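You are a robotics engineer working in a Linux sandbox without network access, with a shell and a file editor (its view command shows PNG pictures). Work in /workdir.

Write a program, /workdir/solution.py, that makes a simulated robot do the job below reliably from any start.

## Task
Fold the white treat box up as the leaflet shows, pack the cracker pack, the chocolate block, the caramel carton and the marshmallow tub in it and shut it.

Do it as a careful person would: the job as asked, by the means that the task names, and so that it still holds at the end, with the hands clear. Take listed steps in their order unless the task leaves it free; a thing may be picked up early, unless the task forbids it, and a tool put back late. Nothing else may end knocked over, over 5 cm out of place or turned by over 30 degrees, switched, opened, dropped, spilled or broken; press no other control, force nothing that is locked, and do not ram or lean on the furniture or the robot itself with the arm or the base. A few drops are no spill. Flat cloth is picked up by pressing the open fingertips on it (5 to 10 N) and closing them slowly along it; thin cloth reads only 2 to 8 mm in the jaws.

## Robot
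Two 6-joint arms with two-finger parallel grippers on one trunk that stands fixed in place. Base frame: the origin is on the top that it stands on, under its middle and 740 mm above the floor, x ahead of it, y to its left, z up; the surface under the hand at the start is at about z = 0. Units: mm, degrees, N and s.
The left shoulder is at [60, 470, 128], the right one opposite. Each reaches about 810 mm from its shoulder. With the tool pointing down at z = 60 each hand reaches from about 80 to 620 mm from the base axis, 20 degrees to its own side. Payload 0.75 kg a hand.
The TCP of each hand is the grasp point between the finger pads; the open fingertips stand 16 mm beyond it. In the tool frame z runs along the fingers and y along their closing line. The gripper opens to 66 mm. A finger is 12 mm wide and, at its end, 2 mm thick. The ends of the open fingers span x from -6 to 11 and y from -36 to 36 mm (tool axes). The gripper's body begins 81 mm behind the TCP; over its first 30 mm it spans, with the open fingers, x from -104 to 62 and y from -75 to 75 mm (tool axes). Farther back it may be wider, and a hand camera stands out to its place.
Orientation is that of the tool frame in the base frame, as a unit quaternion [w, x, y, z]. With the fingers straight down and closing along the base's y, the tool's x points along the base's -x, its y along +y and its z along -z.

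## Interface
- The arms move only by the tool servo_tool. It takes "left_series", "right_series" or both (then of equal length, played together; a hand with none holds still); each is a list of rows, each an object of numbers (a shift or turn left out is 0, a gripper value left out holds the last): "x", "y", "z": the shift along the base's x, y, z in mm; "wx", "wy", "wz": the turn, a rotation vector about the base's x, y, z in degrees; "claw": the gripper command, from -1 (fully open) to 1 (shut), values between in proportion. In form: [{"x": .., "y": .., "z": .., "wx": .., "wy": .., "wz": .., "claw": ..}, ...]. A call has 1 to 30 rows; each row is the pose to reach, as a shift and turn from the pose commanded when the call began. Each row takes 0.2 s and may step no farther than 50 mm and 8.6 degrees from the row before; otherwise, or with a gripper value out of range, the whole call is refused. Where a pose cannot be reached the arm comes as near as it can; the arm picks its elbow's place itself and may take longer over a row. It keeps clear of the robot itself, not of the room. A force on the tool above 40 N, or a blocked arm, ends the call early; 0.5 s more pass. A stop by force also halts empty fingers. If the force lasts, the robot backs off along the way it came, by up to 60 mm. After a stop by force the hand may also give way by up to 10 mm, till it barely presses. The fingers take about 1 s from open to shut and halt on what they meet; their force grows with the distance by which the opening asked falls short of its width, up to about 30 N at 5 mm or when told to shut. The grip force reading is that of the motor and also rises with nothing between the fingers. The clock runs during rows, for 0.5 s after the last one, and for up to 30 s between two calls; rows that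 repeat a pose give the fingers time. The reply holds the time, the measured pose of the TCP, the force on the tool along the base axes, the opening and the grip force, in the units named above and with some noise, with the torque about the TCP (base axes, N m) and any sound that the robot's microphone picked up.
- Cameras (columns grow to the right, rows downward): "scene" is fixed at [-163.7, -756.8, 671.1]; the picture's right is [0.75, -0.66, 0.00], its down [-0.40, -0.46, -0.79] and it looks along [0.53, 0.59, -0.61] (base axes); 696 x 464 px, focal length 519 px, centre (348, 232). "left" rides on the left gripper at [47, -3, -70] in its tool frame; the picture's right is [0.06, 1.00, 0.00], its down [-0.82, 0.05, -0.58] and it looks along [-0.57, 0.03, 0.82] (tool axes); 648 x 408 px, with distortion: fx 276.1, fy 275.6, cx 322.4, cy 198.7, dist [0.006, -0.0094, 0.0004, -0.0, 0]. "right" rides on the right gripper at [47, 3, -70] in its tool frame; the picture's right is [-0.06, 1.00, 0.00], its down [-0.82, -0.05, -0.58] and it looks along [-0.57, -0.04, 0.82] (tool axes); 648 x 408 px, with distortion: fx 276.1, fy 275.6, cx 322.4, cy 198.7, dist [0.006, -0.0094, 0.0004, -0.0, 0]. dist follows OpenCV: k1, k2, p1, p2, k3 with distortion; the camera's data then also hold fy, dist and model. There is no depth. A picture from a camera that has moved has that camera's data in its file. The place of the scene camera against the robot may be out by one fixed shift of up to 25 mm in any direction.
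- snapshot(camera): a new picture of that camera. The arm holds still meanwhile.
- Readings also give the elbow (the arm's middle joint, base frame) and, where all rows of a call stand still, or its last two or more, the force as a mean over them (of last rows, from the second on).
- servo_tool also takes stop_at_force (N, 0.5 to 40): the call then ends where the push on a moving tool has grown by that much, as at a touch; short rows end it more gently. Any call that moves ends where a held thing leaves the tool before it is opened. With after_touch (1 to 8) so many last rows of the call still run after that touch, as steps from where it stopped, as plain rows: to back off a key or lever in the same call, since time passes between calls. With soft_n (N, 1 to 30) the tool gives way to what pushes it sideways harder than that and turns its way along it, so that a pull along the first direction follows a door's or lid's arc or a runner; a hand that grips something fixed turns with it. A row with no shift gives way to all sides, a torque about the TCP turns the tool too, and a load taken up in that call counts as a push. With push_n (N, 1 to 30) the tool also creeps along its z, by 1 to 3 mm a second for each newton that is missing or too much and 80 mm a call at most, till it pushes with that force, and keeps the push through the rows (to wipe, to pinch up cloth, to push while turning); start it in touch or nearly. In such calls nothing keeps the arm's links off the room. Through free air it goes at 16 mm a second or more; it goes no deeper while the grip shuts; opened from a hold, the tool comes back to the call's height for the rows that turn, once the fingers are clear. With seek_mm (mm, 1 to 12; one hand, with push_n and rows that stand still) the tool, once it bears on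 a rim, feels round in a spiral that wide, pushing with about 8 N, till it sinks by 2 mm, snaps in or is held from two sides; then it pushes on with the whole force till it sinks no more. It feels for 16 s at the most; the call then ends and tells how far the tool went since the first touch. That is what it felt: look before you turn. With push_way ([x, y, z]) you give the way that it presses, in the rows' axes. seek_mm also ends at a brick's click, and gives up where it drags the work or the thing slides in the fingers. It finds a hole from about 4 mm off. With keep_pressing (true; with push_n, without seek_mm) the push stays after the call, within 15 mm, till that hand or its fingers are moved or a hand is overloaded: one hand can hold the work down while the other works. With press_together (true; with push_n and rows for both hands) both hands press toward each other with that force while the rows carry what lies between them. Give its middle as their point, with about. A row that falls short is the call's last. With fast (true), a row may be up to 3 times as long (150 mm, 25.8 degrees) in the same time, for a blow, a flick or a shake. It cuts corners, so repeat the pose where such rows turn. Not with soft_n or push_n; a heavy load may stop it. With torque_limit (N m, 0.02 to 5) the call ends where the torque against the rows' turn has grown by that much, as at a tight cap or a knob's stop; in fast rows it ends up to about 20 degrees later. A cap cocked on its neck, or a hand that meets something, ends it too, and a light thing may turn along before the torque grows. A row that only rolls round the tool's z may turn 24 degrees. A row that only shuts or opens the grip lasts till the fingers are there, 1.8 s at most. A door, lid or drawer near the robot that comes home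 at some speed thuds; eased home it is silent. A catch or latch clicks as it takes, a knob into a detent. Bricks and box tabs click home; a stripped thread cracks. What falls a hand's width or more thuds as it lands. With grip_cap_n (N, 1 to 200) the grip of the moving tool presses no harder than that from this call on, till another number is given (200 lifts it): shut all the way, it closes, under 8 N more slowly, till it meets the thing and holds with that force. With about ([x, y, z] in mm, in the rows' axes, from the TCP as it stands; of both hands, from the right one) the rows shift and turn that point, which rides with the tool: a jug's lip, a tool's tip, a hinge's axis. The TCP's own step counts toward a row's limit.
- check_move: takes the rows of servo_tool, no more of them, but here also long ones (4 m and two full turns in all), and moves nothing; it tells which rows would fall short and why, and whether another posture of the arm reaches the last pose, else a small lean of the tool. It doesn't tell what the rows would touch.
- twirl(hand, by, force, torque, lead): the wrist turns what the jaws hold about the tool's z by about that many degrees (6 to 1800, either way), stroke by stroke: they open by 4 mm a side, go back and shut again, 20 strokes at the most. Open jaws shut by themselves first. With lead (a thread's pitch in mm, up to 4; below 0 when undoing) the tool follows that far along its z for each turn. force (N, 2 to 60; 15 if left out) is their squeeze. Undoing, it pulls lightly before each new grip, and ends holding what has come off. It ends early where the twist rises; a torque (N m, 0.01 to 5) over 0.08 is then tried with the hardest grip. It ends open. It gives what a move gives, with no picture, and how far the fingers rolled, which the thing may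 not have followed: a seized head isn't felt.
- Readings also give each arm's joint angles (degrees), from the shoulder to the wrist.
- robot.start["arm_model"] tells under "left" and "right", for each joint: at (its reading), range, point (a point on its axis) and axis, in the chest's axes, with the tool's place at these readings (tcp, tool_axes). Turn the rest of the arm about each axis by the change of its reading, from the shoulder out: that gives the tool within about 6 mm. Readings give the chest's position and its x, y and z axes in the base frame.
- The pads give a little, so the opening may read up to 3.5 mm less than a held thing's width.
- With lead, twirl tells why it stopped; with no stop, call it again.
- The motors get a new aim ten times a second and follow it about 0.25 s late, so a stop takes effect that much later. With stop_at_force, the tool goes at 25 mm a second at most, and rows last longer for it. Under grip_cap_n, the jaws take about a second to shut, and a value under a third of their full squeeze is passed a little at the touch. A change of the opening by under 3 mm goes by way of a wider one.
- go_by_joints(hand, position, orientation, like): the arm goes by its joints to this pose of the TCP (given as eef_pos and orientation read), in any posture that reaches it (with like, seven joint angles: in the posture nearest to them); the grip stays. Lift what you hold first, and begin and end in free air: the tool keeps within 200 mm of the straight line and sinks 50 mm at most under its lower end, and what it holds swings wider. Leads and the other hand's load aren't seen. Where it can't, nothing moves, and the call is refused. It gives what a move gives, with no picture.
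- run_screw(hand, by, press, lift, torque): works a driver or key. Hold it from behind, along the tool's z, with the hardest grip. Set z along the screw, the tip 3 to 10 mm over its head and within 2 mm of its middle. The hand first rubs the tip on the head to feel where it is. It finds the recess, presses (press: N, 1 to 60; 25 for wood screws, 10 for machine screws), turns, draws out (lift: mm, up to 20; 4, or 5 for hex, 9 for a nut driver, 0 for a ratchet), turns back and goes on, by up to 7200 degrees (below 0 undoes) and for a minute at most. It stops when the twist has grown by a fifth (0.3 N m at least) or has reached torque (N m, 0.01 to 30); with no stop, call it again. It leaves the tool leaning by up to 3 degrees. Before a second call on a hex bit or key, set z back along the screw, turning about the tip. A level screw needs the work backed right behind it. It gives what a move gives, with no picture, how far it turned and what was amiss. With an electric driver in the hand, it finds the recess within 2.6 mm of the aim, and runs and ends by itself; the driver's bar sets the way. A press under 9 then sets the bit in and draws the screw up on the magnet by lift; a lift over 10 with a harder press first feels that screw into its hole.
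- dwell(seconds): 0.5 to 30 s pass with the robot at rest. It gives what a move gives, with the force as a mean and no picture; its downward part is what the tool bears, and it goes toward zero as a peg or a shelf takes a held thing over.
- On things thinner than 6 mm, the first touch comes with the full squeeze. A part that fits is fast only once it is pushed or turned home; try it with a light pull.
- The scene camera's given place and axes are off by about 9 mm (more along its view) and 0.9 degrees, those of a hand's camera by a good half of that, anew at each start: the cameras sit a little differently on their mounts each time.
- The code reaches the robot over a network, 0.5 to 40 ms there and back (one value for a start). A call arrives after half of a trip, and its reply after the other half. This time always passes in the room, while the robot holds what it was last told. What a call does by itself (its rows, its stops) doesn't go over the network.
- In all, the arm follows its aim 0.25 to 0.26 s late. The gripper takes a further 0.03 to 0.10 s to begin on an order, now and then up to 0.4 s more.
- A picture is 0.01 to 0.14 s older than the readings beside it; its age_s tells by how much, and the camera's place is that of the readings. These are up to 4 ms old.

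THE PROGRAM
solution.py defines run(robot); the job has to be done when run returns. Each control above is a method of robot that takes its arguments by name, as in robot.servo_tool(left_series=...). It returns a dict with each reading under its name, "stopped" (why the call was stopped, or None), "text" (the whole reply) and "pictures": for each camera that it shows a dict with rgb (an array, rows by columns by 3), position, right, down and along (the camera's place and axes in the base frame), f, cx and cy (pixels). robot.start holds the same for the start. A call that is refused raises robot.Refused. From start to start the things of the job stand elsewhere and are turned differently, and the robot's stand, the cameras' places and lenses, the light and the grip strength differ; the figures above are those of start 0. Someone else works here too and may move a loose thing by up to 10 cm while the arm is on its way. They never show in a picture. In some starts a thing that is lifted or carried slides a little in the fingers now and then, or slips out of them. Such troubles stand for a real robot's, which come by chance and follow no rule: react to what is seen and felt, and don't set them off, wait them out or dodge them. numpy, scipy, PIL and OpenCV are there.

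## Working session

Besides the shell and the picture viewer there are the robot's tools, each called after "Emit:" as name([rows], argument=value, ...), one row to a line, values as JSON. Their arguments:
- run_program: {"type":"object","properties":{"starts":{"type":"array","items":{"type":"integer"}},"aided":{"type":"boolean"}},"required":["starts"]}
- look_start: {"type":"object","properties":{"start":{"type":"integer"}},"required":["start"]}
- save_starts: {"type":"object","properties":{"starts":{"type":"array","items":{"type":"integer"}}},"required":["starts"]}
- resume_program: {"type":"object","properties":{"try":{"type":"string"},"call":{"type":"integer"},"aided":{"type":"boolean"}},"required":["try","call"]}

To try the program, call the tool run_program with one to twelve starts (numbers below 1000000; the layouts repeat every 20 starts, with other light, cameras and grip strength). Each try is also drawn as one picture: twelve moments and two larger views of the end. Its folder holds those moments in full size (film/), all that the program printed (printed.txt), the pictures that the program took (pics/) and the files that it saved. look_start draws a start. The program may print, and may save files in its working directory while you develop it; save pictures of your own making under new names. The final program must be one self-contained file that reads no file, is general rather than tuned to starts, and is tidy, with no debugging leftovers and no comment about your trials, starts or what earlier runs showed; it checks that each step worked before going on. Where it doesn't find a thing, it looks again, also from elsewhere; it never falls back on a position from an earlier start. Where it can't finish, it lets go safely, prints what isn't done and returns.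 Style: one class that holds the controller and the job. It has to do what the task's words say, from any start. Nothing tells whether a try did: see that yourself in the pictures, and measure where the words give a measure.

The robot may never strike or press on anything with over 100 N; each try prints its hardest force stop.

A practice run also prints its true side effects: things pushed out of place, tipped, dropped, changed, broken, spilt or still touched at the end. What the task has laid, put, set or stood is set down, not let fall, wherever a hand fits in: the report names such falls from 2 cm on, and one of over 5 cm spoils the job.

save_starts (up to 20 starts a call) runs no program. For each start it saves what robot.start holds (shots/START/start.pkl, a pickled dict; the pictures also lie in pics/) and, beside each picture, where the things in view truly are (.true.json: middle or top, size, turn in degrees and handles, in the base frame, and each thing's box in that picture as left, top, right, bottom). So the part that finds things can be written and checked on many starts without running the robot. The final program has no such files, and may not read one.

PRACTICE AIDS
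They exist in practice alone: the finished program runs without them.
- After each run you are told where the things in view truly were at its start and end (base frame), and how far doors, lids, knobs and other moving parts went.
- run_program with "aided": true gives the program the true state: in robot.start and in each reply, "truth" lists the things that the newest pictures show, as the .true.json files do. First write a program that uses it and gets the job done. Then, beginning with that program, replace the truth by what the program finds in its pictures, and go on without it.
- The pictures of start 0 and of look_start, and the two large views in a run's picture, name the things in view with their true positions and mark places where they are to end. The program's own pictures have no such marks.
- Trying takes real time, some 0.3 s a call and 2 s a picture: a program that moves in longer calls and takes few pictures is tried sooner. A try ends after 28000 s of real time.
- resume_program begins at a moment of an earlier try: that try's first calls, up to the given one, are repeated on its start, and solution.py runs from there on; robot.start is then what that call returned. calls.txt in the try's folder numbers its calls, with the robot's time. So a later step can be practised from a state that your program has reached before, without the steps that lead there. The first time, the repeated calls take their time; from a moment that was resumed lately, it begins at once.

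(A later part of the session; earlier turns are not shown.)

```bash
cd /workdir/src && cat c_see.py e_track.py
```

```text
    # ------------------------------------------------------------------ pictures

    def camera(self, hand, q, offsets):
        """Place and axes of a hand's camera, given the errors of the joints and of its mount."""
        tip, tool = self.forward(hand, q + offsets[:6])[:2]
        place, axes = self.mount[hand]
        return tip + tool @ (place + offsets[6:9]), tool @ axes @ rot(*offsets[9:])

    def look(self, hand):
        """Takes a picture with a hand's camera."""
        return self.view(hand, self.robot.snapshot(camera=hand)["pictures"][hand])

    def view(self, hand, picture):
        colour = cv2.GaussianBlur(np.asarray(picture["rgb"], np.float32), (0, 0), .6)
        view = SimpleNamespace(hand=hand, q=self.joints(hand), lens=picture, colour=colour,
                               grey=colour.min(2) + 15)
        self.aim_view(view)
        return view

    def aim_view(self, view):
        """Gives a view its camera pose, and marks the pixels that the fingers leave free."""
        offsets = self.offsets[view.hand]
        view.place, view.axes = self.camera(view.hand, view.q, offsets)
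        tip, tool = self.forward(view.hand, view.q + offsets[:6])[:2]
        free = np.zeros(view.grey.shape, np.uint8)
        free[1:-1, 1:-1] = 1
        for s in (1, -1):
            corners = self.project(view, (FINGER * (1, s, 1) - FINGERTIP * UP) @ tool.T + tip)
            corners[3:] += 2 * (corners[3:] - corners[[0, 2]])
            cv2.fillConvexPoly(free, cv2.convexHull(corners.astype(np.int32)), 0)
        view.free = cv2.erode(free, np.ones((9, 9), np.uint8)).astype(np.float32)

    @staticmethod
    def project(view, points, camera=None):
        place, axes = camera or (view.place, view.axes)
        lens, local = view.lens, (points - place) @ axes
        flat = local[..., :2] / np.maximum(local[..., 2:], 5)
        r2 = np.minimum((flat ** 2).sum(-1, keepdims=True), 3)
        k1, k2 = lens.get("dist", (0, 0))[:2]
        focal = lens["f"], lens.get("fy", lens["f"])
        return flat * (1 + r2 * (k1 + r2 * k2)) * focal + (lens["cx"], lens["cy"])

    @staticmethod
    def pick(image, pixels):
        """Image values at an array of pixel positions; zero outside the image."""
        if not pixels.size:
            return np.zeros(pixels.shape[:-1])
        grid = np.clip(pixels, -9, 9999).astype(np.float32).reshape(len(pixels), -1, 2)
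        values = cv2.remap(image, grid, None, cv2.INTER_LINEAR)
        return values.reshape(pixels.shape[:-1] + image.shape[2:])

    # ------------------------------------------------------------------ model of the card

    @staticmethod
    def sample_card():
        """Points along all edges of the flat card, and a map of its panels (2 px a mm)."""
        card_map, rows = np.full((1600, 1600), -1, np.int32), []
        for k, panel in enumerate(PANELS.values()):
            outline = np.array(panel[3])
            cv2.fillPoly(card_map, [np.rint(2 * outline + 800).astype(np.int32)], k)
            for a, b in zip(outline, np.roll(outline, -1, 0)):
                count, along = int(norm(b - a) / 7), (b - a) / norm(b - a)
                rows += [(k, *(a + (b - a) * (i + .5) / count), *along, 0) for i in range(count)]
        rows = np.array(rows + [(0, x, y, 1, 0, 1) for x, y in SLOTS])
        point, along = (np.pad(rows[:, i:i + 2], ((0, 0), (0, 1))) for i in (1, 3))
        out = np.cross(along, UP)
        beyond = np.rint(2 * (point + 1.2 * out) + 800).astype(int)
        rim = SimpleNamespace(panel=rows[:, 0].astype(int), point=point, along=along, out=out,
                              slot=rows[:, 5] > 0, beyond=card_map[beyond[:, 1], beyond[:, 0]])
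        return rim, card_map

    @staticmethod
    def panel_frames(box, angles):
        """Turn and shift that take each panel's middle plane from the flat card to the base."""
        frames = {}
        for name, (parent, crease, out, _) in PANELS.items():
            if parent is None:
                frames[name] = rot(z=box[2]), vec(box[0], box[1], CARD / 2)
            else:
                turn, shift = frames[parent]
                fold, pivot = rot(out[1] * angles[name], -out[0] * angles[name]), vec(*crease, 0)
                frames[name] = turn @ fold, shift + turn @ (pivot - fold @ pivot)
        return [np.array(part) for part in zip(*frames.values())]

    def first_panel(self, eye, points, turns, shifts):
        """Which panel the line of sight through each point meets first; -1 for none."""
        first, nearest = np.full(len(points), -1), np.full(len(points), np.inf)
        for k, (turn, shift) in enumerate(zip(turns, shifts)):
            origin, sight = (eye - shift) @ turn, (points - eye) @ turn
            for face in (-CARD / 2, CARD / 2):
                t = (face - origin[2]) / (sight[:, 2] + 1e-9)
                x, y = np.clip(2 * (origin + t[:, None] * sight) + 800.5, 0, 1599).astype(int).T[:2]
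                hit = (self.card_map[y, x] == k) & (t > 0) & (t < nearest)
                first[hit], nearest[hit] = k, t[hit]
        return first

    def card_edges(self, view, box, angles, but=()):
        """Edges that show in a view: steps between bright, level card and dimmer things, and the
        dark lines of slots and of cut edges."""
        rim, (turns, shifts) = self.rim, self.panel_frames(box, angles)
        eye = np.einsum("kji,kj->ki", turns, view.place - shifts)
        face = np.sign(eye[:, 2])
        light = np.append(np.maximum(face * turns[:, 2, 2], 0), 0)
        sight = eye[rim.panel] - rim.point
        sight /= norm(sight)[:, None]
        cut = rim.beyond < 0
        line = rim.slot | cut & (light[rim.panel] < .6) & ((sight * rim.out).sum(1) > .4)
        flatness = (turns[rim.panel, :, 2] * turns[rim.beyond, :, 2]).sum(1).clip(-.3, 1)
        inset = np.where(cut, 0, np.sqrt((1 - flatness) / (1 + flatness)))
        depth = np.where(line & ~rim.slot, 0, CARD / 2 * face[rim.panel])
        edges = SimpleNamespace(panel=rim.panel, line=line,
                                point=rim.point + depth[:, None] * (UP - inset[:, None] * rim.out))
        inside, outside = (
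            self.first_panel(view.place, self.folded(edges, turns, shifts, d * rim.out),
                             turns, shifts) for d in (-2, 2.2))
        fall = light[rim.panel] - light[outside]
        edges.along = rim.along * (face[rim.panel] * np.where(fall < 0, -1, 1))[:, None]
        step = (abs(fall) > .45) & (abs(sight[:, 2]) > .25) & (cut | (fall > 0))
        shown = np.where(line, (inside == rim.panel) | (inside < 0), step & (inside == rim.panel))
        shown &= np.array([name not in but for name in PANELS])[rim.panel]
        return SimpleNamespace(view=view, **{key: value[shown] for key, value in vars(edges).items()})

    @staticmethod
    def folded(edges, turns, shifts, offset=0):
        return (np.einsum("nij,nj->ni", turns[edges.panel], edges.point + offset)
                + shifts[edges.panel])

    def edge_pixels(self, edges, box, angles, camera=None):
        """Where edges lie in their view: their middles, 1 mm along them, and the pixels in 1 mm."""
        view, frames = edges.view, self.panel_frames(box, angles)
        points = self.folded(edges, *frames)
        middle = self.project(view, points, camera)
        along = self.project(view, self.folded(edges, *frames, edges.along), camera) - middle
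        return middle, along, view.lens["f"] / np.maximum((points - view.place) @ view.axes[:, 2], 30)

    def edge_strength(self, edges, middle, along, scale, blur=1.):
        """Contrast of each edge at these places, in grey levels and as a share of the light."""
        width = np.where(edges.line, np.maximum(2.2 * scale + 1, blur), blur)[:, None] * normal(along)
        inner, centre, outer = (
            sum(self.pick(edges.view.grey, middle + side * width + d * along) for d in (-2.5, 0, 2.5))
            for side in (-1, 0, 1))
        contrast = np.where(edges.line, np.minimum(inner, outer) - centre, inner - outer)
        contrast *= self.pick(edges.view.free, middle) * (outer > 0)
        return contrast, 2 * contrast / (inner + outer + 1)

    def profiles(self, sights, state, offsets):
        """The contrast across the edges of several views, at these offsets in pixels."""
        parts = []
        for edges in sights:
            middle, along, scale = self.edge_pixels(edges, *state)
            contrast, strength = self.edge_strength(
                edges, middle + offsets[:, None, None] * normal(along), along, scale)
            parts.append((middle, normal(along), scale, contrast.T, strength.T,
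                          self.pick(edges.view.free, middle) > .5))
        return SimpleNamespace(**dict(zip(("middle", "across", "scale", "contrast", "strength", "shown"),
                                          map(np.concatenate, zip(*parts)))))

    def edge_shifts(self, sights, state, profiles):
        """How far the edges move along their profiles if the card is in another state."""
        pixels = np.vstack([self.edge_pixels(edges, *state)[0] for edges in sights])
        return ((pixels - profiles.middle) * profiles.across).sum(1)

    def fit_edges(self, sights, state, spread, reaches):
        """Finds the change x for which state(x) lays the edges onto those in the pictures."""
        x, fit = np.zeros(len(spread)), None
        for reach in reaches:
            offsets = np.linspace(-reach, reach, 41)
            seen = self.profiles(sights, state(x), offsets)
            best = (seen.contrast * (1 - .15 * (offsets / reach) ** 2)).argmax(1)
            found = (seen.strength.max(1) > .1) & (best > 0) & (best < 40)
            if found.sum() < 12:
                return None

            def misfit(change):
                return np.append((self.edge_shifts(sights, state(change), seen) - offsets[best])[found],
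                                 change / spread)

            solved = least_squares(misfit, x, loss="cauchy", f_scale=reach / 4, max_nfev=8)
            x, hits = solved.x, (abs(solved.fun[:-len(x)]) < 1 + .4 * seen.scale[found]).sum()
            fit = SimpleNamespace(x=x, weight=solved.jac.T @ solved.jac / found.sum(), hits=hits,
                                  share=hits / max(seen.shown.sum(), 1))
        return fit

    # ------------------------------------------------------------------ calibration

    def survey(self, hand):
        """Pictures of a hand's half of the table from high up, from other places each attempt."""
        self.stand_by(OTHER[hand])
        views, shift = [], rot(z=120 * self.attempt) @ vec(20, 0, 0)
        for x, y, yaw in ((190, 330, 80), (110, 220, 95), (170, 30, 90), (300, 60, 90),
                          (330, 280, 70), (290, 180, 45), (190, 200, 0)):
            tool = rot(z=yaw * SIDE[hand]) @ rot(y=11) @ DOWN
            self.travel(hand, vec(x, -y * SIDE[hand], 215) + shift, tool)
            views.append(self.look(hand))
        return views

    def spot_blank(self, views):
        """Rough pose of the flat card: its shape laid over a plan of the table's brightness."""
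        cell, half = 5, 60
        grid = np.stack(np.meshgrid(np.arange(-300, 800, cell), np.arange(-1000, 700, cell), 0,
                                    indexing="ij"), -1)[:, :, 0]
        total, count = np.zeros((2, *grid.shape[:2]), np.float32)
        for view in views:
            pixels = self.project(view, grid)
            weight = self.pick(view.free, pixels) * (view.place[2] / norm(grid - view.place)) ** 4
            white = np.percentile(view.grey, 97)
            total += weight * np.clip(self.pick(view.grey, pixels) / white * 8 - 5.6, -1, 1)
            count += weight
        plan = total / (count + .01)
        best = -np.inf, None
        for yaw in range(-180, 180, 3):
            square = np.stack(np.mgrid[-half:half + 1, -half:half + 1, :1], -1)[:, :, 0] * cell
            x, y = np.clip(2 * (square @ rot(z=yaw) - (0, 84, 0)) + 800, 0, 1599).astype(int).T[:2]
            shape = (self.card_map[y, x] >= 0).T.astype(np.float32)
            shape = np.pad(shape, 10)
            score = cv2.matchTemplate(plan, shape - cv2.GaussianBlur(shape, (0, 0), 6), cv2.TM_CCORR)
            i, j = np.unravel_index(score.argmax(), score.shape)
            if score[i, j] > best[0]:
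                middle = grid[i + half + 10, j + half + 10] + rot(z=yaw) @ vec(0, 84, 0)
                best = score[i, j], vec(middle[0], middle[1], yaw)
        return best[1]

    def sight_blank(self, view, doubt):
        """Pose of a view's camera against the flat card, sought within doubt degrees."""
        edges = self.card_edges(view, self.box, self.angles)
        points = self.folded(edges, *self.panel_frames(self.box, self.angles))
        _, along, scale = self.edge_pixels(edges, self.box, self.angles)
        span = np.arange(-doubt, doubt + .1)
        tries = [view.axes @ rot(*turn) for turn in product(span, span, span[::2])]
        middles = np.array([self.project(view, points, (view.place, axes)) for axes in tries])
        axes = tries[self.edge_strength(edges, middles, along, scale, 5)[1].clip(0, .35).sum(1).argmax()]

        def camera(x):
            return view.place + x[:3], axes @ rot(*x[3:])

        fit = self.fit_edges([edges], lambda x: (self.box, self.angles, camera(x)),
                             vec(30, 30, 30, 10, 10, 10), (12, 8, 5, 3, 2))
        if fit is None or fit.share < .7 or fit.hits < 45:
            return None
        place, axes = camera(fit.x)
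        turn = rot(z=self.box[2])
        return SimpleNamespace(hand=view.hand, q=view.q, place=(place - placed(self.box, NO_FORCE)) @ turn,
                               axes=turn.T @ axes, weight=np.linalg.cholesky(fit.weight).T,
                               blank=len(self.blank_poses) - 1)

    def adjust(self, sightings):
        """Fits the errors of joints and camera mounts, and the card's poses, to all sightings."""
        spread = np.tile(np.repeat((6, 14, 2), (6, 3, 3)), 2)

        def misfit(x):
            offsets, poses, rows = dict(zip(HANDS, x[:24].reshape(2, 12))), x[24:].reshape(-1, 3), []
            for s in sightings:
                place, axes = self.camera(s.hand, s.q, offsets[s.hand])
                turn = rot(z=poses[s.blank][2])
                shift = (place - placed(poses[s.blank], s.place)) @ turn
                rows.append(s.weight @ np.append(shift, rotvec(s.axes.T @ turn.T @ axes)))
            return np.append(rows, x[:24] / spread)

        start = np.concatenate([self.offsets[hand] for hand in HANDS] + self.blank_poses)
        fit = least_squares(misfit, start, loss="soft_l1", f_scale=.3, max_nfev=40)
        self.offsets = dict(zip(HANDS, fit.x[:24].reshape(2, 12)))
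        self.blank_poses = list(fit.x[24:].reshape(-1, 3))
        self.box = self.blank_poses[-1].copy()
        return norm(fit.fun[:-24].reshape(-1, 6))

    def viewpoints(self, hand, count):
        """Poses, as unlike each other as can be, from which a hand's camera sees the card."""
        poses = []
        for yaw, pitch, roll, distance, y in product(range(-40, 171, 15), (-15, 0, 15, 30),
                                                     (-28, 0, 28), (200, 290), (-70, 20, 110)):
            tool = rot(z=yaw * SIDE[hand]) @ rot(roll, pitch) @ DOWN
            sight = tool @ vec(-.3, 0, .95)
            tip = placed(self.box, (0, y, 0)) - distance * sight - tool @ self.mount[hand][0]
            wrist = tip - HAND * tool[:, 2]
            if (sight[2] < -.7 and tip[2] > 85 and self.reachable(hand, tip, tool, 10)
                    and 130 < min(tip[0], wrist[0]) and self.room(tip, tool) > 50
                    and norm((wrist - SHOULDER[hand])[:2]) > 170):
                poses.append((yaw, tip, tool))
        traits = np.array([np.append(tool * (1, 1, 2.5), tip / 200) for _, tip, tool in poses])
        chosen = [0]
        while len(chosen) < min(count, len(poses)):
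            chosen.append(norm(traits[:, None] - traits[chosen]).min(1).argmax())
        return [poses[i][1:] for i in sorted(chosen)]

    def calibrate(self, count, doubt):
        """Calibrates both arms and cameras on the flat card, and finds the card exactly."""
        views = []
        for hand in RIGHT, LEFT:
            self.stand_by(OTHER[hand])
            for tip, tool in self.viewpoints(hand, count):
                self.travel(hand, tip, tool, over=0)
                views.append(self.look(hand))
        return self.calibrate_on(views, doubt)

    def calibrate_on(self, views, doubt):
        self.blank_poses.append(self.box)
        for span in (doubt, 2):
            seen = [s for s in (self.sight_blank(view, span) for view in views) if s]
            if not seen:
                return False
            errors = self.adjust(self.sightings + seen)[-len(seen):]
            seen = [s for s, error in zip(seen, errors) if error < 1.5]
            for view in views:
                self.aim_view(view)
        self.sightings += seen
        self.adjust(self.sightings)
        for hand in HANDS:
            self.goal[hand] = (*self.pose(hand), *self.goal[hand][2:])
            floors = [self.plan(view, self.box, 80, CARD, 20) for view in views if view.hand == hand]
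            self.white[hand] *= np.median(np.vstack([c[free > .9] for _, c, free in floors]), 0)
        return all(sum(s.hand == hand for s in seen) >= 4 for hand in HANDS)

    # ------------------------------------------------------------------ following the box

    def locate(self, hand, *arguments, **options):
        self.stand_by(OTHER[hand])
        self.watch(hand, *arguments, **options)

    def watch(self, hand, x, y, tool, *panels, height=75):
        """Looks down on a point of the box from three sides, and finds its pose and the angles of
        these panels. If the box is not where it was, looks again from higher up."""
        for doubt in 0, 1, 2, 1:
            views, expected = [], self.box
            for offset in (60, 55, -65), (60, -55, -65), (0, 0, 0):
                place = vec(x, y, height + 25 * doubt) + tool @ offset
                self.travel(hand, *self.at(*place, tool)[:2], over=height)
                views.append(self.look(hand))
            if self.fit_box(views, panels, doubt) and norm(self.box - expected) < 45:
                return
        raise InterruptedError("the box is not to be made out")

    def vote(self, views, box, loose, reach):
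        """The pose within reach of a guess that suits most edges, but for those of loose panels."""
        sights = [self.card_edges(view, box, self.angles, loose) for view in views]
        seen = self.profiles(sights, (box, self.angles), np.arange(-50, 51) * reach / 20)
        votes = cv2.dilate(seen.strength.clip(0, .25), np.ones((1, 3)))
        steps = np.diag((1, 1, .4)) * reach / 10
        slopes = np.array([self.edge_shifts(sights, (box + step, self.angles), seen) for step in steps])
        tries = np.array(list(product(range(-10, 11), repeat=3)))
        voters = np.flatnonzero(votes.max(1) > .1)
        cells = np.rint(tries @ slopes[:, voters] * 20 / reach + 50).clip(0, 100).astype(int)
        score = votes[voters, cells].sum(1) * (1 - .005 * norm(tries))
        return box + tries[score.argmax()] @ steps

    def agreement(self, views, box, angles, but=()):
        """Edges that the pictures show where this state of the card has them, less those missing."""
        seen = self.profiles([self.card_edges(view, box, angles, but) for view in views], (box, angles),
                             np.linspace(-2.5, 2.5, 5))
        return (5 * seen.strength.max(1).clip(0, .2) - .5) @ seen.shown

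    def refine(self, views, box, angles, free=(), but=()):
        """Pose and angles of the free panels after a close fit, and the share of edges met."""
        def state(x):
            return box + x[:3], {**angles, **{name: angles[name] + a for name, a in zip(free, x[3:])}}

        fit = self.fit_edges([self.card_edges(view, box, angles, but) for view in views], state,
                             vec(10, 10, 4, *[3] * len(free)), (6, 3, 2))
        return (*state(fit.x), fit.share) if fit else (box, angles, 0)

    def fit_box(self, views, panels, doubt):
        """Takes the box's pose and these panels' angles from the views, if the model fits them."""
        loose = set(panels)
        for name, (parent, *_) in PANELS.items():
            loose |= {name} if parent in loose else set()
        guesses = [self.box + 50 * vec(*shift, 0) for shift in product(range(-doubt, doubt + 1), repeat=2)]
        box = max((self.vote(views, self.vote(views, guess, loose, 32), loose, 12) for guess in guesses),
                  key=lambda pose: self.agreement(views, pose, self.angles, loose))
        box = self.refine(views, box, self.angles, but=loose)[0]
        folds = [dict(zip(panels, values))
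                 for values in product(*(FOLDS[name.split()[-1]] for name in panels))]
        for fold in folds if "wall top" in panels else ():
            fold["inner wall"] = fold["wall top"]
        angles = max(({**self.angles, **fold} for fold in folds),
                     key=lambda state: self.agreement(views, box, state))
        free = [name for name in PANELS if angles[name] or name in folds[0] or name.endswith(" ear")]
        box, angles, self.share = self.refine(views, box, angles, free)
        if self.share > .45:
            self.box = box
            self.angles.update({name: angles[name] for name in folds[0]})
        return self.share > .45
```

```bash
cd /workdir/src && cat d_treats.py dbg.py x2.py x4.py x5.py x6.py st.py show.py fw.py ed.py
```

```text
    # ------------------------------------------------------------------ finding the treats

    def plan(self, view, centre, radius, z, cell):
        """A square of the plane at height z as a view shows it: points, colours, free part."""
        span = np.arange(-radius, radius, cell)
        grid = np.stack(np.meshgrid(centre[0] + span, centre[1] + span, z), -1)[:, :, 0]
        pixels = self.project(view, grid)
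        return (grid, self.pick(view.colour, pixels) / self.white[view.hand],
                self.pick(view.free, pixels))

    @staticmethod
    def label(name, yaw, cell):
        """The print on a treat's top, turned by yaw."""
        treat, ink = TREATS[name], np.zeros((361, 361), np.float32)
        for half, y, height in treat.lines:
            corners = np.rint(180 + 4 * np.array([(-half, y - height / 2), (half, y + height / 2)]))
            cv2.rectangle(ink, *corners.astype(int), 1, -1)
        if name != TUB:
            frame = 2 * np.array(treat.size[:2]) - 12
            cv2.rectangle(ink, 180 - frame, 180 + frame, 1, 5)
        half = int((24 if name == TUB else norm(vec(*treat.size[:2])) / 2 - 3) / cell)
        turn = cv2.getRotationMatrix2D((180, 180), -yaw, 1 / (4 * cell))
        turn[:, 2] += half - 180
        return cv2.warpAffine(cv2.GaussianBlur(ink, (0, 0), 6), turn, (2 * half + 1,) * 2)

    def match_treat(self, view, name, centre, radius, cell=2.):
        """Best match of a treat's print and colour near a place: its score and pose."""
        treat = TREATS[name]
        grid, colour, free = self.plan(view, centre, radius + 45, treat.size[2], cell)

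        def blur(image, width):
            return cv2.GaussianBlur(image, (0, 0), width / cell)

        red = colour[..., 0] + .1
        paper = cv2.morphologyEx(red, cv2.MORPH_OPEN if treat.ink > 0 else cv2.MORPH_CLOSE,
                                 cv2.getStructuringElement(cv2.MORPH_ELLIPSE, (int(11 / cell) | 1,) * 2))
        ink = blur(abs(np.log(red / paper)) * free * ((paper > .8) | (treat.ink > 0)), 1.2)
        off = np.log((blur(colour, 7) + .25) / (vec(*treat.colour) + .25))
        likeness = blur(free / (1 + off.var(2) / .004 + off.mean(2) ** 2 / .09), 7)
        window = self.label(name, 0, cell).shape
        weight = (.55 + .45 * likeness) / np.sqrt(
            abs(cv2.blur(ink ** 2, window) - cv2.blur(ink, window) ** 2) + .025 ** 2)
        best = 0, None
        for yaw in np.arange(0, 360, 4 * cell):
            label = self.label(name, yaw, cell)
            match = cv2.matchTemplate(ink, label, cv2.TM_CCOEFF) / (label.size * label.std())
            score = np.pad(match, len(label) // 2) * weight
            if score.max() > best[0]:
                best = score.max(), vec(*grid.reshape(-1, 3)[score.argmax(), :2], yaw)
        return best

    def spot_treat(self, name, views):
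        """Poses at which a treat seems to lie in these views, the likeliest first."""
        matches = sorted((self.match_treat(view, name, view.place, 330) for view in views),
                         key=lambda match: -match[0])
        poses = []
        for score, pose in matches:
            if score > .35 and all(norm((pose - other)[:2]) > 40 for other in poses):
                poses.append(pose)
        return poses[:3]

    def bare_spots(self, views):
        """Places on the table as (x, y, distance to the nearest thing that stands out from it)."""
        total = count = 1e-5
        for view in views:
            grid, colour, free = self.plan(view, (300, 150), 400, 0, 4)
            weight = (free * (view.place[2] / norm(grid - view.place)) ** 8)[..., None]
            total, count = total + weight * colour, count + weight
        table = cv2.GaussianBlur(100 * np.log(total / count + .1) + 231, (0, 0), 2).astype(np.uint8)
        odd = cv2.absdiff(table, cv2.medianBlur(table, 41)).max(2)
        edges = cv2.morphologyEx(table, cv2.MORPH_GRADIENT, np.ones((5, 5))).max(2)
        bare = (odd < 24) & (edges < 26) & (table.max(2) > 120)
        gap = 4 * cv2.distanceTransform(bare.astype(np.uint8), cv2.DIST_L2, 5)
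        return np.dstack([grid[..., :2], gap])[::3, ::3].reshape(-1, 3)

    # ------------------------------------------------------------------ moving the treats

    def merit(self, hand, tip, tool):
        """How well a hand can work in a pose near the table; below zero if it cannot."""
        if not all(self.reachable(hand, tip + z * UP, tool, 8) for z in (0, 115)):
            return -1
        stretch = max(0, 65 - self.inverse(hand, tip + 60 * UP, tool)[2])
        return 200 + min(self.room(tip, tool), 50) - 2 * stretch - 300 * (1 + tool[2, 2])

    @staticmethod
    def grip_pose(name, pose, lean):
        """Fingertip point and tool axes for holding a treat by its long sides."""
        tool = rot(z=pose[2]) @ rot(y=lean) @ DOWN
        return placed(pose, (4 - 8 * sin(lean), 0, TREATS[name].size[2] / 4 + 1)), tool

    def choose_grip(self, name, pose):
        """Hand, turn and lean with which a treat is taken best: the left hand if it can."""
        for hand in HANDS:
            merit, turn, lean = max(
                (self.merit(hand, *self.grip_pose(name, pose + turn * UP, lean)), turn, lean)
                for turn in (np.arange(0, 360, 15) - pose[2] if name == TUB else (0, 180))
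                for lean in (0, -10, 10, -20, 20))
            if merit > 0:
                return hand, turn, lean
        return None

    def inspect(self, name, pose):
        """Hovers over a treat till two looks agree on its pose; None if it is not there."""
        sure = False
        for aside, height in ((0, 110), (0, 85), (45, 110), (-25, 100), (25, 85), (0, 85)):
            grip = self.choose_grip(name, pose)
            if grip is None:
                return None
            hand, turn, lean = grip
            tip, tool = self.grip_pose(name, pose + turn * UP, lean)
            tip = tip + height * UP
            if self.reachable(hand, tip + aside * tool[:, 0], tool, 5):
                tip = tip + aside * tool[:, 0]
            self.stand_by(OTHER[hand])
            self.travel(hand, tip, tool, over=85)
            view = self.look(hand)
            score, seen = self.match_treat(view, name, pose, 130)
            agrees = score > .3 and norm((seen - pose)[:2]) < 8
            if agrees and (sure or score > .5) and height < 110:
                return self.match_treat(view, name, seen, 6, 1.)[1]
            if score > .45:
                pose, sure = seen, True
        return None

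    def guesses(self, name):
        """Where a treat was seen last, then where new surveys of the table suggest."""
        if name in self.treats:
            yield self.treats[name]
        for hand in HANDS:
            yield from self.spot_treat(name, self.survey(hand))

    def find_treat(self, name):
        for guess in self.guesses(name):
            pose = self.inspect(name, guess)
            if pose is not None:
                self.treats[name] = pose
                return pose
        raise InterruptedError(f"the {name} is not to be seen")

    def carry(self, name, grip, target, height):
        """Takes up the treat that the hand hovers over, and sets it down at a pose."""
        hand, turn, lean = grip
        width = TREATS[name].size[1]
        tip, tool = self.grip_pose(name, self.treats[name] + turn * UP, lean)
        self.approach(hand, (tip + 38 * UP, tool, OPEN))
        self.move(hand, (tip, tool), step=8, settle=4)
        if norm(self.pose(hand)[0] - tip) > 8:
            raise InterruptedError(f"the fingers do not get down round the {name}")
        self.move(hand, (tip, tool, 0), settle=3, grip_cap_n=20)
        self.held = hand, name
        for waypoint in (tip + height * UP, tool), None:
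            if not self.holding():
                raise InterruptedError(f"the {name} is not in the hand")
            if waypoint:
                self.move(hand, waypoint, step=20)
        tip, tool = self.grip_pose(name, target, lean)
        self.travel(hand, tip + height * UP, tool, 0, over=0)
        self.approach(hand, (tip + (height - 12) * UP, tool))
        self.move(hand, (tip + 12 * UP, tool), step=15)
        self.let_go()

    def holding(self):
        return bool(self.held) and abs(self.opening(self.held[0]) + 3 - TREATS[self.held[1]].size[1]) < 9

    def let_go(self):
        """Sets down what is held, eases the fingers open and lifts both hands clear."""
        if self.held:
            hand, name = self.held
            tip, tool = self.goal[hand][:2]
            self.treats[name] = vec(tip[0], tip[1], atan2(-tool[0, 1], tool[1, 1]))
            low = vec(tip[0], tip[1], self.grip_pose(name, tip, 0)[0][2] - 1)
            with suppress(InterruptedError):
                if self.holding():
                    self.move(hand, (low, tool, 0), step=5, settle=3)
            self.held = None
        for hand in HANDS:
            tip, tool = self.goal[hand][:2]
            if tip[2] < 100:
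                self.move(hand, (tip, tool, min(self.opening(hand) + 11, OPEN), NO_FORCE), jaw=OPEN,
                          settle=4, slippery=True, grip_cap_n=200)
                self.move(hand, (vec(tip[0], tip[1], 100), tool), step=15, slippery=True)

    @staticmethod
    def off_work_space(points):
        """How far points lie from the ground over which the box's middle moves."""
        return norm(points[..., :2] - np.clip(points[..., :2], (200, -500), (350, 75)))

    def spare_pose(self, name, grip):
        """The nearest bare spot outside the work space or, for the right hand, in easy reach of
        the left one."""
        hand, turn, lean = grip
        pose, spots = self.treats[name], self.spots
        gap = np.min([spots[:, 2]] + [norm((spots - other)[:, :2]) - 42
                                      for key, other in self.treats.items() if key != name], 0)
        reach = norm((spots - SHOULDER[LEFT])[:, :2])
        fit = (gap > 35) & (reach > 170) & (reach < 560) & (spots[:, 0] > 10)
        if hand == LEFT:
            fit &= (self.off_work_space(spots) > 170) & (abs(spots[:, 1] - 270) < 110)
        cost = norm((spots - pose)[:, :2]) + 30 * np.maximum(0, 55 - gap)
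        for x, y, _ in spots[fit][cost[fit].argsort()]:
            merit, change = max(
                (self.merit(hand, *self.grip_pose(name, (x, y, pose[2] + turn + change), lean))
                 - abs(change) / 15, change) for change in range(-180, 180, 30))
            if merit > 170:
                return vec(x, y, pose[2] + turn + change)
        raise InterruptedError(f"there is no room to set the {name} aside")

    def find_treats(self):
        views = self.survey(LEFT)
        self.spots = self.bare_spots(views)
        for name in TREATS:
            for pose in self.spot_treat(name, views)[:1]:
                self.treats[name] = pose
        for name in TREATS:
            self.find_treat(name)
        return True

    def set_aside(self, name):
        pose = self.find_treat(name)
        grip = self.choose_grip(name, pose)
        if self.off_work_space(pose) > 150 and pose[1] > 0:
            return True
        self.carry(name, grip, self.spare_pose(name, grip), 46)
        return False

    def pack(self, name):
        self.locate(LEFT, 0, 85, ACROSS[LEFT], height=100)
        pose = self.find_treat(name)
        x, y, _ = (pose - self.box) @ rot(z=self.box[2])
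        if abs(x) < 52 and -55 < y < 48:
            return True
        grip = self.choose_grip(name, pose)
        if grip[0] == RIGHT:
            target = self.spare_pose(name, grip)
        else:
            target = max((placed(self.box, (*TREATS[name].place, self.box[2] + turn)) for turn in (0, 180)),
                         key=lambda pose: self.merit(LEFT, *self.grip_pose(name, pose, grip[2])))
        self.carry(name, grip, target, 66)
        return False

# ======================================================================= dev harness
import pickle,time,traceback
np.set_printoptions(precision=1,suppress=True,linewidth=200)
TN={'far side':'left side','near side':'right side','far front ear':'left front ear','near front ear':'right front ear','front wall':'front wall','wall top':'wall top','inner wall':'inner wall','far back ear':'left back ear','near back ear':'right back ear','back wall':'back wall','lid':'lid','far wing':'left lid wing','near wing':'right lid wing','flap':'lid flap'}
SN=dict(zip(TN,'LS RS LFE RFE FW WT IW LBE RBE BW LID LW RW FL'.split()))
def truebox(truth):
    th={t['name']:t for t in truth}; b0=th.get('white treat box')
    if not b0: return None
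    a=[(0,0)]; b=[b0['centre'][:2]]
    for k,v in {'left side':(91.5,0),'right side':(-91.5,0),'front wall':(0,96.5),'back wall':(0,-96.6)}.items():
        if 'white treat box '+k in th: a.append(v); b.append(th['white treat box '+k]['pivot'][:2])
    a=np.array(a,float);b=np.array(b); U=a-a.mean(0);V=b-b.mean(0); y=b0['yaw']+180
    yaw=atan2((U[:,0]*V[:,1]-U[:,1]*V[:,0]).sum()+3000*sin(y),(U*V).sum()+3000*cos(y))
    return np.r_[b.mean(0)-rot(z=yaw)[:2,:2]@a.mean(0),yaw]
class Spy:
    def __init__(s,robot):
        s.r=robot; s.start=robot.start; s.Refused=robot.Refused; s.n=0; s.log=[]; s.job=None; s.th={}; s.box=None; s.told={}; s.out=open('out.txt','w'); s.verbose=0
        s.keep('start',robot.start)
    def say(s,*a): print(s.n,*a,file=s.out,flush=True)
    def ang(s,n): return s.th.get('white treat box '+TN[n],{'now':0})['now']
    def tell(s):
        new={SN[n]:s.ang(n) for n in TN if abs(s.ang(n)-s.told.get(SN[n],0))>2}; s.told.update(new)
        return ' '.join('%s%.0f'%kv for kv in new.items() if kv[1]>0 or kv[0][-1]!='E')
    def keep(s,tag,r):
        d={k:v for k,v in r.items() if k!='text'}; d['tag']=tag; d['n']=s.n
        d['pictures']={c:{k:v for k,v in p.items() if k!='rgb'} for c,p in r.get('pictures',{}).items()}
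        for t in r.get('truth',[]): s.th[t['name']]=t
        b=truebox(r.get('truth',[]))
        if b is not None: s.box=b
        d['tbox']=s.box; d['tang']={n:s.ang(n) for n in TN}; s.log.append(d); return r
    def before(s):
        j=s.job; s.log[-1]['state']=pickle.dumps(({k:v for k,v in vars(j).items() if k not in('robot','reading','rim','card_map','sightings')and(k!='spots' or s.n<260)},s.n,s.th,s.box)); s.n+=1
    def servo_tool(s,**k):
        s.before(); r=s.keep('move',s.r.servo_tool(**k))
        if r['stopped'] or r.get('heard'): s.say('!',(r['stopped'] or '')[:88].replace('the force on the tool passed its limit','').replace('(the readi','').split('; the comm')[0].replace('stopped in ','').replace('the held thing ',''),r.get('heard') or '',s.tell())
        return r
    def snapshot(s,**k): s.before(); return s.keep('snap',s.r.snapshot(**k))
    def dwell(s,**k): s.before(); return s.keep('dwell',s.r.dwell(**k))
class Dev(TreatBoxJob):
    def __init__(s,robot,state=None):
        spy=Spy(robot); spy.job=s
        if state:
            d,spy.n,spy.th,spy.box=pickle.loads(bytes.fromhex(state)); spy.log[0]['n']=spy.n; vars(s).update(d); s.robot=spy; s.reading=robot.start; s.rim,s.card_map=s.sample_card(); s.sightings=[]
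        else: super().__init__(spy)
    def say(s,*a): s.robot.say(*a)
    def move_both(s,ways,**k):
        try: super().move_both(ways,**k)
        finally:
            if k.get('grip_cap_n')==12 and s.lift: s.robot.log[-1]['lift']=s.lift
            if s.robot.verbose:
                b=s.robot.box if s.robot.box is not None else s.box; R=rot(z=b[2]); r=s.reading
                s.say(' '.join(''.join(' %s %s off %s F%.0f w%.1f g%.0f'%(h[0].upper(),(s.pose(h)[0]-placed(s.box,NO_FORCE))@R,(s.pose(h)[0]-s.goal[h][0])@R,norm(np.array(r[h+'_force'])),r[h+'_grip_width'],r[h+'_finger_force']) for h in ways).split()),'|',s.robot.tell())
    def calibrate_on(s,views,doubt):
        b=s.box; n=len(s.sightings); r=super().calibrate_on(views,doubt)
        s.shift=wrap(s.box-s.robot.box) if s.robot.box is not None else None
        s.say('cal',r,[sum(x.hand==h for x in s.sightings[n:]) for h in HANDS],'box',s.box,'shift',s.shift,'res %.2f'%np.median(s.adjust(s.sightings))); return r
    def fit_box(s,views,panels,doubt):
        r=s.robot
        if r.box is not None: r.snapshot(camera='scene')
        r.log[-1]['fit']=(len(views),panels,s.box.copy(),dict(s.angles))
        ok=super().fit_box(views,panels,doubt); P=list(panels)+['inner wall']*('wall top' in panels)
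        if r.box is not None:
            e=s.box-r.box-s.shift; e[2]=wrap(e[2]); bad=[SN[n]+'~%.0f/%.0f'%(s.angles[n],r.ang(n)) for n in P if abs(s.angles[n]-r.ang(n))>(4 if len(P)<2 else 15)]
            s.note+=' |'+r.tell()+(' ERR%s'%e.round().astype(int) if norm(e)>6 else '')+' '.join(['']+bad)
            if globals().get('CHEAT') and (norm(e)>6 or bad or not ok):
                s.box=r.box+s.shift; s.box[2]=wrap(s.box[2]); s.angles.update({n:r.ang(n) for n in P}); ok=True
        else: s.note+=' |'+' '.join('%.0f'%s.angles[n] for n in P)
        if s.share<.55: s.note+=' share%.2f'%s.share
        return ok
    def stroke(s,hand,tool,crease,out,length,start,*a):
        g=np.random.default_rng(s.robot.n+int(s.box[0]*100)); s.ramp,s.tilt=((1.2,-2.1),(1.2,-2.5),(0,-2.3),(0,-2.8))[g.integers(4)]; s.skip=1+g.integers(2)
        s.lift=start<6 and (([k for k,p in PANELS.items() if p[1]==tuple(crease) and k!='wall top']+['inner wall'])[0],hand,(s.ramp,s.tilt,s.skip)); super().stroke(hand,tool,crease,out,length,start,*a)
    def slide(s,*a):
        r=super().slide(*a); s.note+=' slide'*r; return r
    def carry(s,name,grip,target,height): s.note+=' '+grip[0][0]; super().carry(name,grip,target,height)
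    def survey(s,h): s.note+=' survey'; return super().survey(h)
    def recover(s,t):
        s.note+=' !%d %s'%(s.robot.n,'force' if 'the force on' in str(t) else str(t)[:50])
        for _ in range(3):
            with suppress(InterruptedError): return s.let_go()
    def play(s,upto=None):
        for k,(title,n,step,*a) in enumerate(s.steps()):
            if k<getattr(s,'k',0): continue
            s.k=k; s.note=''; n0=s.robot.n
            try: ok=s.persist(n,step,*a)
            finally: print(n0,'#'+''.join(w[0] for w in title.split() if w!='the')+s.note,file=s.robot.out,flush=True)
            if not ok: s.say('FAILED'); return
            if upto and upto in title: return
        for h in HANDS: s.stand_by(h)
        s.say('DONE t=%.0f'%s.reading['t'])
def run(robot):
    j=Dev(robot,globals().get('STATE'))
    try: experiment(j)
    except Exception: j.say("".join(l for l in traceback.format_exc().splitlines(True) if "^^" not in l and "nix" not in l)[-900:])
    finally: j.robot.before(); pickle.dump(j.robot.log,open('log.pkl','wb'))
CHEAT=1
def experiment(j): j.play()
def trial(j,name,tool,hand=RIGHT,cap=12,press=18,pull=4,tilt=-2.5,pitch=0,yaw=0,pic=0,close=58,steps=(8,11,13),turn=4):
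    r=j.robot; _,crease,out,outline=PANELS[name]; length=max(np.subtract(outline,crease)@out)
    crease,out=vec(*crease,CARD),vec(*out,0); tool=tool@rot(y=pitch)@rot(z=yaw)
    def at(tilt,span,inset,press=0.,opening=OPEN,z=0.,pull=0.):
        turn=rot(*(tilt*np.cross(out,UP)))
        return j.at(*(crease-inset*out+turn@out*span/2+(z+6*abs(sin(pitch)))*UP),turn@tool,opening,-press*UP-pull*out)
    inset=71-length
    j.move(hand,at(-4,OPEN,inset-10,z=30)); r.snapshot(camera='scene'); j.box=r.box+j.shift; j.box[2]=wrap(j.box[2])
    j.approach(hand,at(-4,OPEN,inset-10,z=10))
    j.move(hand,*(at(tilt-2,OPEN,inset+d,p,z=1.6) for d,p in((-10,0),(-10,3),(3,3),(0,18))),step=3.5)
    j.lift=0; j.move(hand,at(tilt,OPEN,inset,18),at(tilt,OPEN,inset,18,close),jaw=1.5,settle=0,grip_cap_n=12)
    def st(): return 'F%.0f w%.1f g%.0f a%.0f'%(norm(np.array(j.reading[hand+'_force'])),j.opening(hand),j.reading[hand+'_finger_force'],r.ang(name))
    o=[st()]; span=j.opening(hand); inset=span/2-((j.pose(hand)[0]-placed(j.box,crease))@rot(z=j.box[2]))@out
    if pic: j.look(hand); r.snapshot(camera='scene')
    for a in steps:
        j.move(hand,*[at(-.5,span,inset,press,span-8,pull=pull)]*(a==steps[0]),at(a,span,inset,press,span-8-a/5,pull=pull),settle=0,turn=turn,grip_cap_n=cap,slippery=True); o.append(st())
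        if pic and a==0: j.look(hand); r.snapshot(camera='scene')
    j.move(hand,at(-1,span,inset,9,span),at(-1,span,inset,3,OPEN),at(-1,span,inset,z=12),grip_cap_n=200,slippery=True)
    return ' | '.join(o)
def experiment(j):
    for k in [dict(),dict(pull=9),dict(cap=17),dict(cap=17,pull=9),dict(cap=17,pull=9,pitch=8),dict(cap=17,pull=9,pitch=-8),dict(cap=17,pull=9,yaw=15),dict(cap=17,pull=14),dict(cap=25,pull=9,press=24)]:
        j.say(k,trial(j,'far side',ACROSS[RIGHT],**k))
def tell(j,tag):
    r=j.robot; p,T=j.pose(LEFT); f=(p-T[:,1]*j.opening(LEFT)/2-placed(j.box,NO_FORCE))@rot(z=j.box[2])
    print('%s %.0f/%.0f/%.0f(%.0f,%.0f)F%.0f,%.0f s%.0f e%.0f'%(tag,r.ang('front wall'),r.ang('wall top'),r.ang('inner wall'),f[1],f[2],*j.reading['left_force'][1:],r.ang('far side'),r.ang('far front ear')),end='; ',file=r.out,flush=True)
def experiment(j):
    R=16
    for leg in ([(91,16),(91,25),(91,34)],[(91,43),(91,52),(91,60)],[(86,68),(80,76)],[(74,86),(68,96)],[(64,104),(60,110)]):
        j.move(LEFT,*(j.over_front(a,b,R,20,np.interp(b,(30,70),(6,0))) for a,b in leg),settle=0,slippery=True); tell(j,leg[-1])
    j.move(LEFT,j.over_front(60,70,R),j.over_front(55,20),step=7); tell(j,'rel')
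    j.move(LEFT,*(j.over_front(a,30,18,push=4) for a in range(60,93,6)),settle=0); tell(j,'up')
    for b in range(34,156,18): j.roll_front(np.r_[b:b+18:6]); tell(j,b+12)
    j.pinch_front(); tell(j,'pinch'); j.let_go(); tell(j,'end')
import sys,pickle,glob
L=pickle.load(open(glob.glob(f'/workdir/runs/{sys.argv[1]}*/log.pkl')[0],'rb'))
l=[l for l in L if l['n']==int(sys.argv[2])][-1]
open('/workdir/src/state.py','w').write('STATE=%r\n'%l['state'].hex())
# show.py TRY from to [hands] [angles...]
from load import *
exec(open('dbg.py').read().split('def truebox')[0])
d=glob.glob(f'/workdir/runs/{sys.argv[1]}*')[0]; L=pickle.load(open(d+'/log.pkl','rb')); H=[h for h in HANDS if h[0] in sys.argv[4]]; old=None
for l in L:
    if int(sys.argv[2])<=l['n']<=int(sys.argv[3]) and l['tag']!='snap':
        J=job(l); J.reading=l; b=l['tbox']+J.shift if l['tbox'] is not None else J.box; b[2]=wrap(b[2]); R=rot(z=b[2]); o=str(l['n'])
        for h in H:
            p,T=J.pose(h); o+=' %s%s off%s t%.1f F%s w%.1f g%.0f'%(h[0].upper(),((p-placed(b,NO_FORCE))@R).round(1),((p-J.goal[h][0])@R).round().astype(int),np.degrees(np.arcsin(T[2,1])),np.round(l[h+'_force']).astype(int),l[h+'_grip_width'],l[h+'_finger_force'])
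        if old is None or norm(b-old)>1.5: o+=' box%s'%b.round().astype(int); old=b
        print(' '.join(o.split()).replace('[ ','['),*['%s=%.0f'%(SN[n],a) for n,a in l['tang'].items() if SN[n] in sys.argv[5:]],'STOP'*bool(l.get('stopped')),l.get('heard') or '')
from load import *
for a in sys.argv[1:]:
    d,n0,n1=a.split(':'); L=pickle.load(open(glob.glob(f'/workdir/runs/{d}*')[0]+'/log.pkl','rb')); o=[]
    for l in L:
        if int(n0)<=l['n']<=int(n1) and l['tag']=='move' and l['tang']['front wall']>60:
            J=job(l); J.reading=l; b=l['tbox']+J.shift; p,T=J.pose(LEFT); f=(p-T[:,1]*l['left_grip_width']/2-placed(b,NO_FORCE))@rot(z=b[2]); t=l['tang']
            o.append('%d:%.0f/%.0f/%.0f(%.0f,%.0f)F%.0f,%.0f'%(l['n'],t['front wall'],t['wall top'],t['inner wall'],f[1],f[2],*l['left_force'][1:]))
    print(d,*o)
def sub(f,a,b,cnt=1):
    s=open(f).read(); assert a in s,(f,a); open(f,'w').write(s.replace(a,b,cnt))
def between(f,a,b,new):
    s=open(f).read(); i=s.index(a); j=s.index(b,i) if b else len(s); open(f,'w').write(s[:i]+new+s[j:])
```

```bash
cd /workdir/src && for s in 300 301 302 305; do echo == $s; cat ../runs/059_start$s/out.txt | grep -v '^[0-9]* !' | cut -c1-260; done; cat load.py
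```

```text
== 300
56 cal True [9, 8] box [ 324.2 -201.5    1.5] shift [-0.6 -1.5 -0.3] res 0.25
0 #ffc survey
56 #ft survey
86 #smta
90 #scpa l
110 #scca l
128 #scba l
207 cal True [7, 7] box [260.8 -82.4   1.5] shift [-0.2 -1.2 -0.4] res 0.26
150 #sctm | slide |
207 #rfs | slide | |LS12 |LS23 |LS35 |LS70 |LS78 slide | |LS81 |LS85
362 #rns | slide | |RS6 |RS27 |RS67 |RS80 |RS84
466 #tffei | slide | |LS82 LFE92
512 #tnfei | RFE~-3/-15 slide | |RS81 RFE93
557 #ciw | | |IW18
594 #rfwoe | |LS85 RS85 LFE89 RFE89 FW51 WT18 IW76 WT~49/18 IW~48/76 !667 force |LS86 RS85 FW52 WT22 IW80 BW0 |WT26 WT~50/26 IW~56/80 | WT~52/26 IW~56/80 !755 force |LS85 RS85 FW52 WT24 IW77 WT~46/24 IW~56/77 |WT27 IW80 WT~52/27 IW~57/80 !811 force |LS85 RS85 
905 FAILED
== 301
56 cal True [9, 7] box [ 147.9 -191.2  -10.6] shift [-5.1 -0.7 -0.4] res 0.45
0 #ffc survey
56 #ft survey
89 #smta l
109 #scpa l
129 #scca
134 #scba l
230 cal True [7, 7] box [245.7 -80.3  -0.3] shift [-2.6 -1.  -0.6] res 0.54
153 #sctm | !169 force | slide |
230 #rfs | |LS12 |LS30 |LS42 |LS71 slide | |LS81 |LS86
351 #rns | slide | |RS21 |RS38 |RS69 |RS80 |RS85
456 #tffei | slide | |LS82 LFE90
502 #tnfei | |RS82 RFE91
528 #ciw | | |WT16 IW5
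564 #rfwoe | |
604 #pth |
616 #tfbei |WT86 IW93 slide | |LBE91
663 #tnbei | |RBE92
689 #cfw | slide | |LW18 |LW60 |LW94
763 #cnw | slide | | | |RW6 |RW35 |RW74 |RW93
878 #cf | |FL30 |FL61
916 #rbw | |BW20 LID-3 RW90 | |BW23
990 #pmt | l |
1024 #pcp | l |
1059 #pcc | l |
1091 #pcb | l |
1125 #sl | |BW90 LID63 |BW88 LID94 FL86
1165 DONE t=2143
== 302
56 cal True [9, 8] box [ 232.  -216.5   23.6] shift [-3.   0.9  0.3] res 0.25
0 #ffc survey
56 #ft survey
89 #smta l
108 #scpa l
132 #scca l
151 #scba l
247 cal True [7, 7] box [249.3 -80.1   3.6] shift [-2.5  1.1  0.3] res 0.31
171 #sctm | slide | slide |
247 #rfs | slide | |LS15 |LS30 |LS70 |LS80 |LS84
352 #rns | slide | |RS15 |RS32 |RS68 |RS79 |RS86
457 #tffei | slide | |LS81 LFE93
503 #tnfei | |RS82 RFE93
529 #ciw | !539 force | |WT6 IW8
563 #rfwoe | |LS89 RS89 LFE90 RFE90 FW90 WT78 IW101 ERR[-2 -8  0]
604 #pth |
616 #tfbei | slide | |LBE92
663 #tnbei | |RBE92
689 #cfw | slide | |LW18 |LW35 |LW77 slide | |LW94
799 #cnw | slide | |RW5 |RW30 |RW71 |RW96
887 #cf | |FL27 |FL60
925 #rbw | |BW21 LID-3 RW90 |BW31 LID-0
979 #pmt | l |
1013 #pcp | l |
1052 #pcc | l |
1088 #pcb | l |
1120 #sl | |BW90 LID64 |BW88 LID94 FL85
1160 DONE t=2110
== 305
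56 cal True [9, 9] box [ 262.3 -135.5   24.5] shift [3.9 2.  0.4] res 0.36
0 #ffc survey
56 #ft survey
87 #smta
91 #scpa l
109 #scca l
128 #scba
245 cal True [7, 7] box [245.7 -76.7   4.4] shift [3.3 2.  0.6] res 0.34
132 #sctm | slide | slide | slide | slide |
245 #rfs | |LS14 |LS30 |LS68 |LS81 |LS85
331 #rns | slide | |RS14 |RS33 |RS69 |RS79 |RS85
436 #tffei | slide | |LS82 LFE92
482 #tnfei | RFE~-2/-13 slide | RFE~-2/-13 |RS81 RFE90
527 #ciw | |WT4 IW12
549 #rfwoe | |LS84 RS84 LFE87 RFE87 FW51 WT20 IW74 WT~41/20 IW~55/74 |IW66 WT~48/21 IW~42/66 |IW76 WT~41/20 IW~56/76 |IW61 WT~43/19 IW~42/61 !720 force |LS85 RS85 FW51 IW78 BW-0 WT~49/25 IW~57/78 | !776 force |LS85 RS85 FW52 WT28 IW78 WT~52/28 IW~56/78 !795 fo
843 FAILED
import pickle,sys,time,glob,json,os
exec(''.join(open(f).read() for f in sorted(glob.glob('/workdir/src/[a-h]_*.py'))))
np.set_printoptions(precision=1,suppress=True,linewidth=200)
def job(l):
    J=TreatBoxJob.__new__(TreatBoxJob); vars(J).update(pickle.loads(l['state'])[0]); J.rim,J.card_map=RIM; return J
RIM=TreatBoxJob.sample_card()
def load(d,only=None,final=True):
    """job at the end of a try, and its views (each with .n, .tbox, .tang, .log)"""
    L=pickle.load(open(d+'/log.pkl','rb')); J=job(L[-1]); V=[]
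    files=sorted(glob.glob(d+'/pics/*.png'),key=lambda f:int(os.path.basename(f).split('_')[0])); snaps=[l for l in L if l['tag']=='snap']; files=files[len(files)-len(snaps):]; k=0
    for l in L:
        if 'left_eef_pos' in l: J.reading=l
        if l['tag']=='snap':
            (h,p),=l['pictures'].items(); f=files[k]; k+=1
            if h=='scene' or only and not only(l['n']): continue
            p=dict(p,rgb=cv2.imread(f)[...,::-1]); v=J.view(h,p); v.n=l['n']; v.tbox=l['tbox']; v.tang=l['tang']; v.log=l; v.file=f; V.append(v)
    return J,V,L
def mont(ims,cols,sc=1,out='/workdir/tmp/a.png'):
    ims=[np.ascontiguousarray(i) for i in ims]
    while len(ims)%cols: ims.append(ims[0]*0)
    cv2.imwrite(out,cv2.resize(np.vstack([np.hstack(ims[k:k+cols]) for k in range(0,len(ims),cols)]).clip(0,255).astype('u1')[...,::-1],None,fx=sc,fy=sc,interpolation=cv2.INTER_AREA))
```

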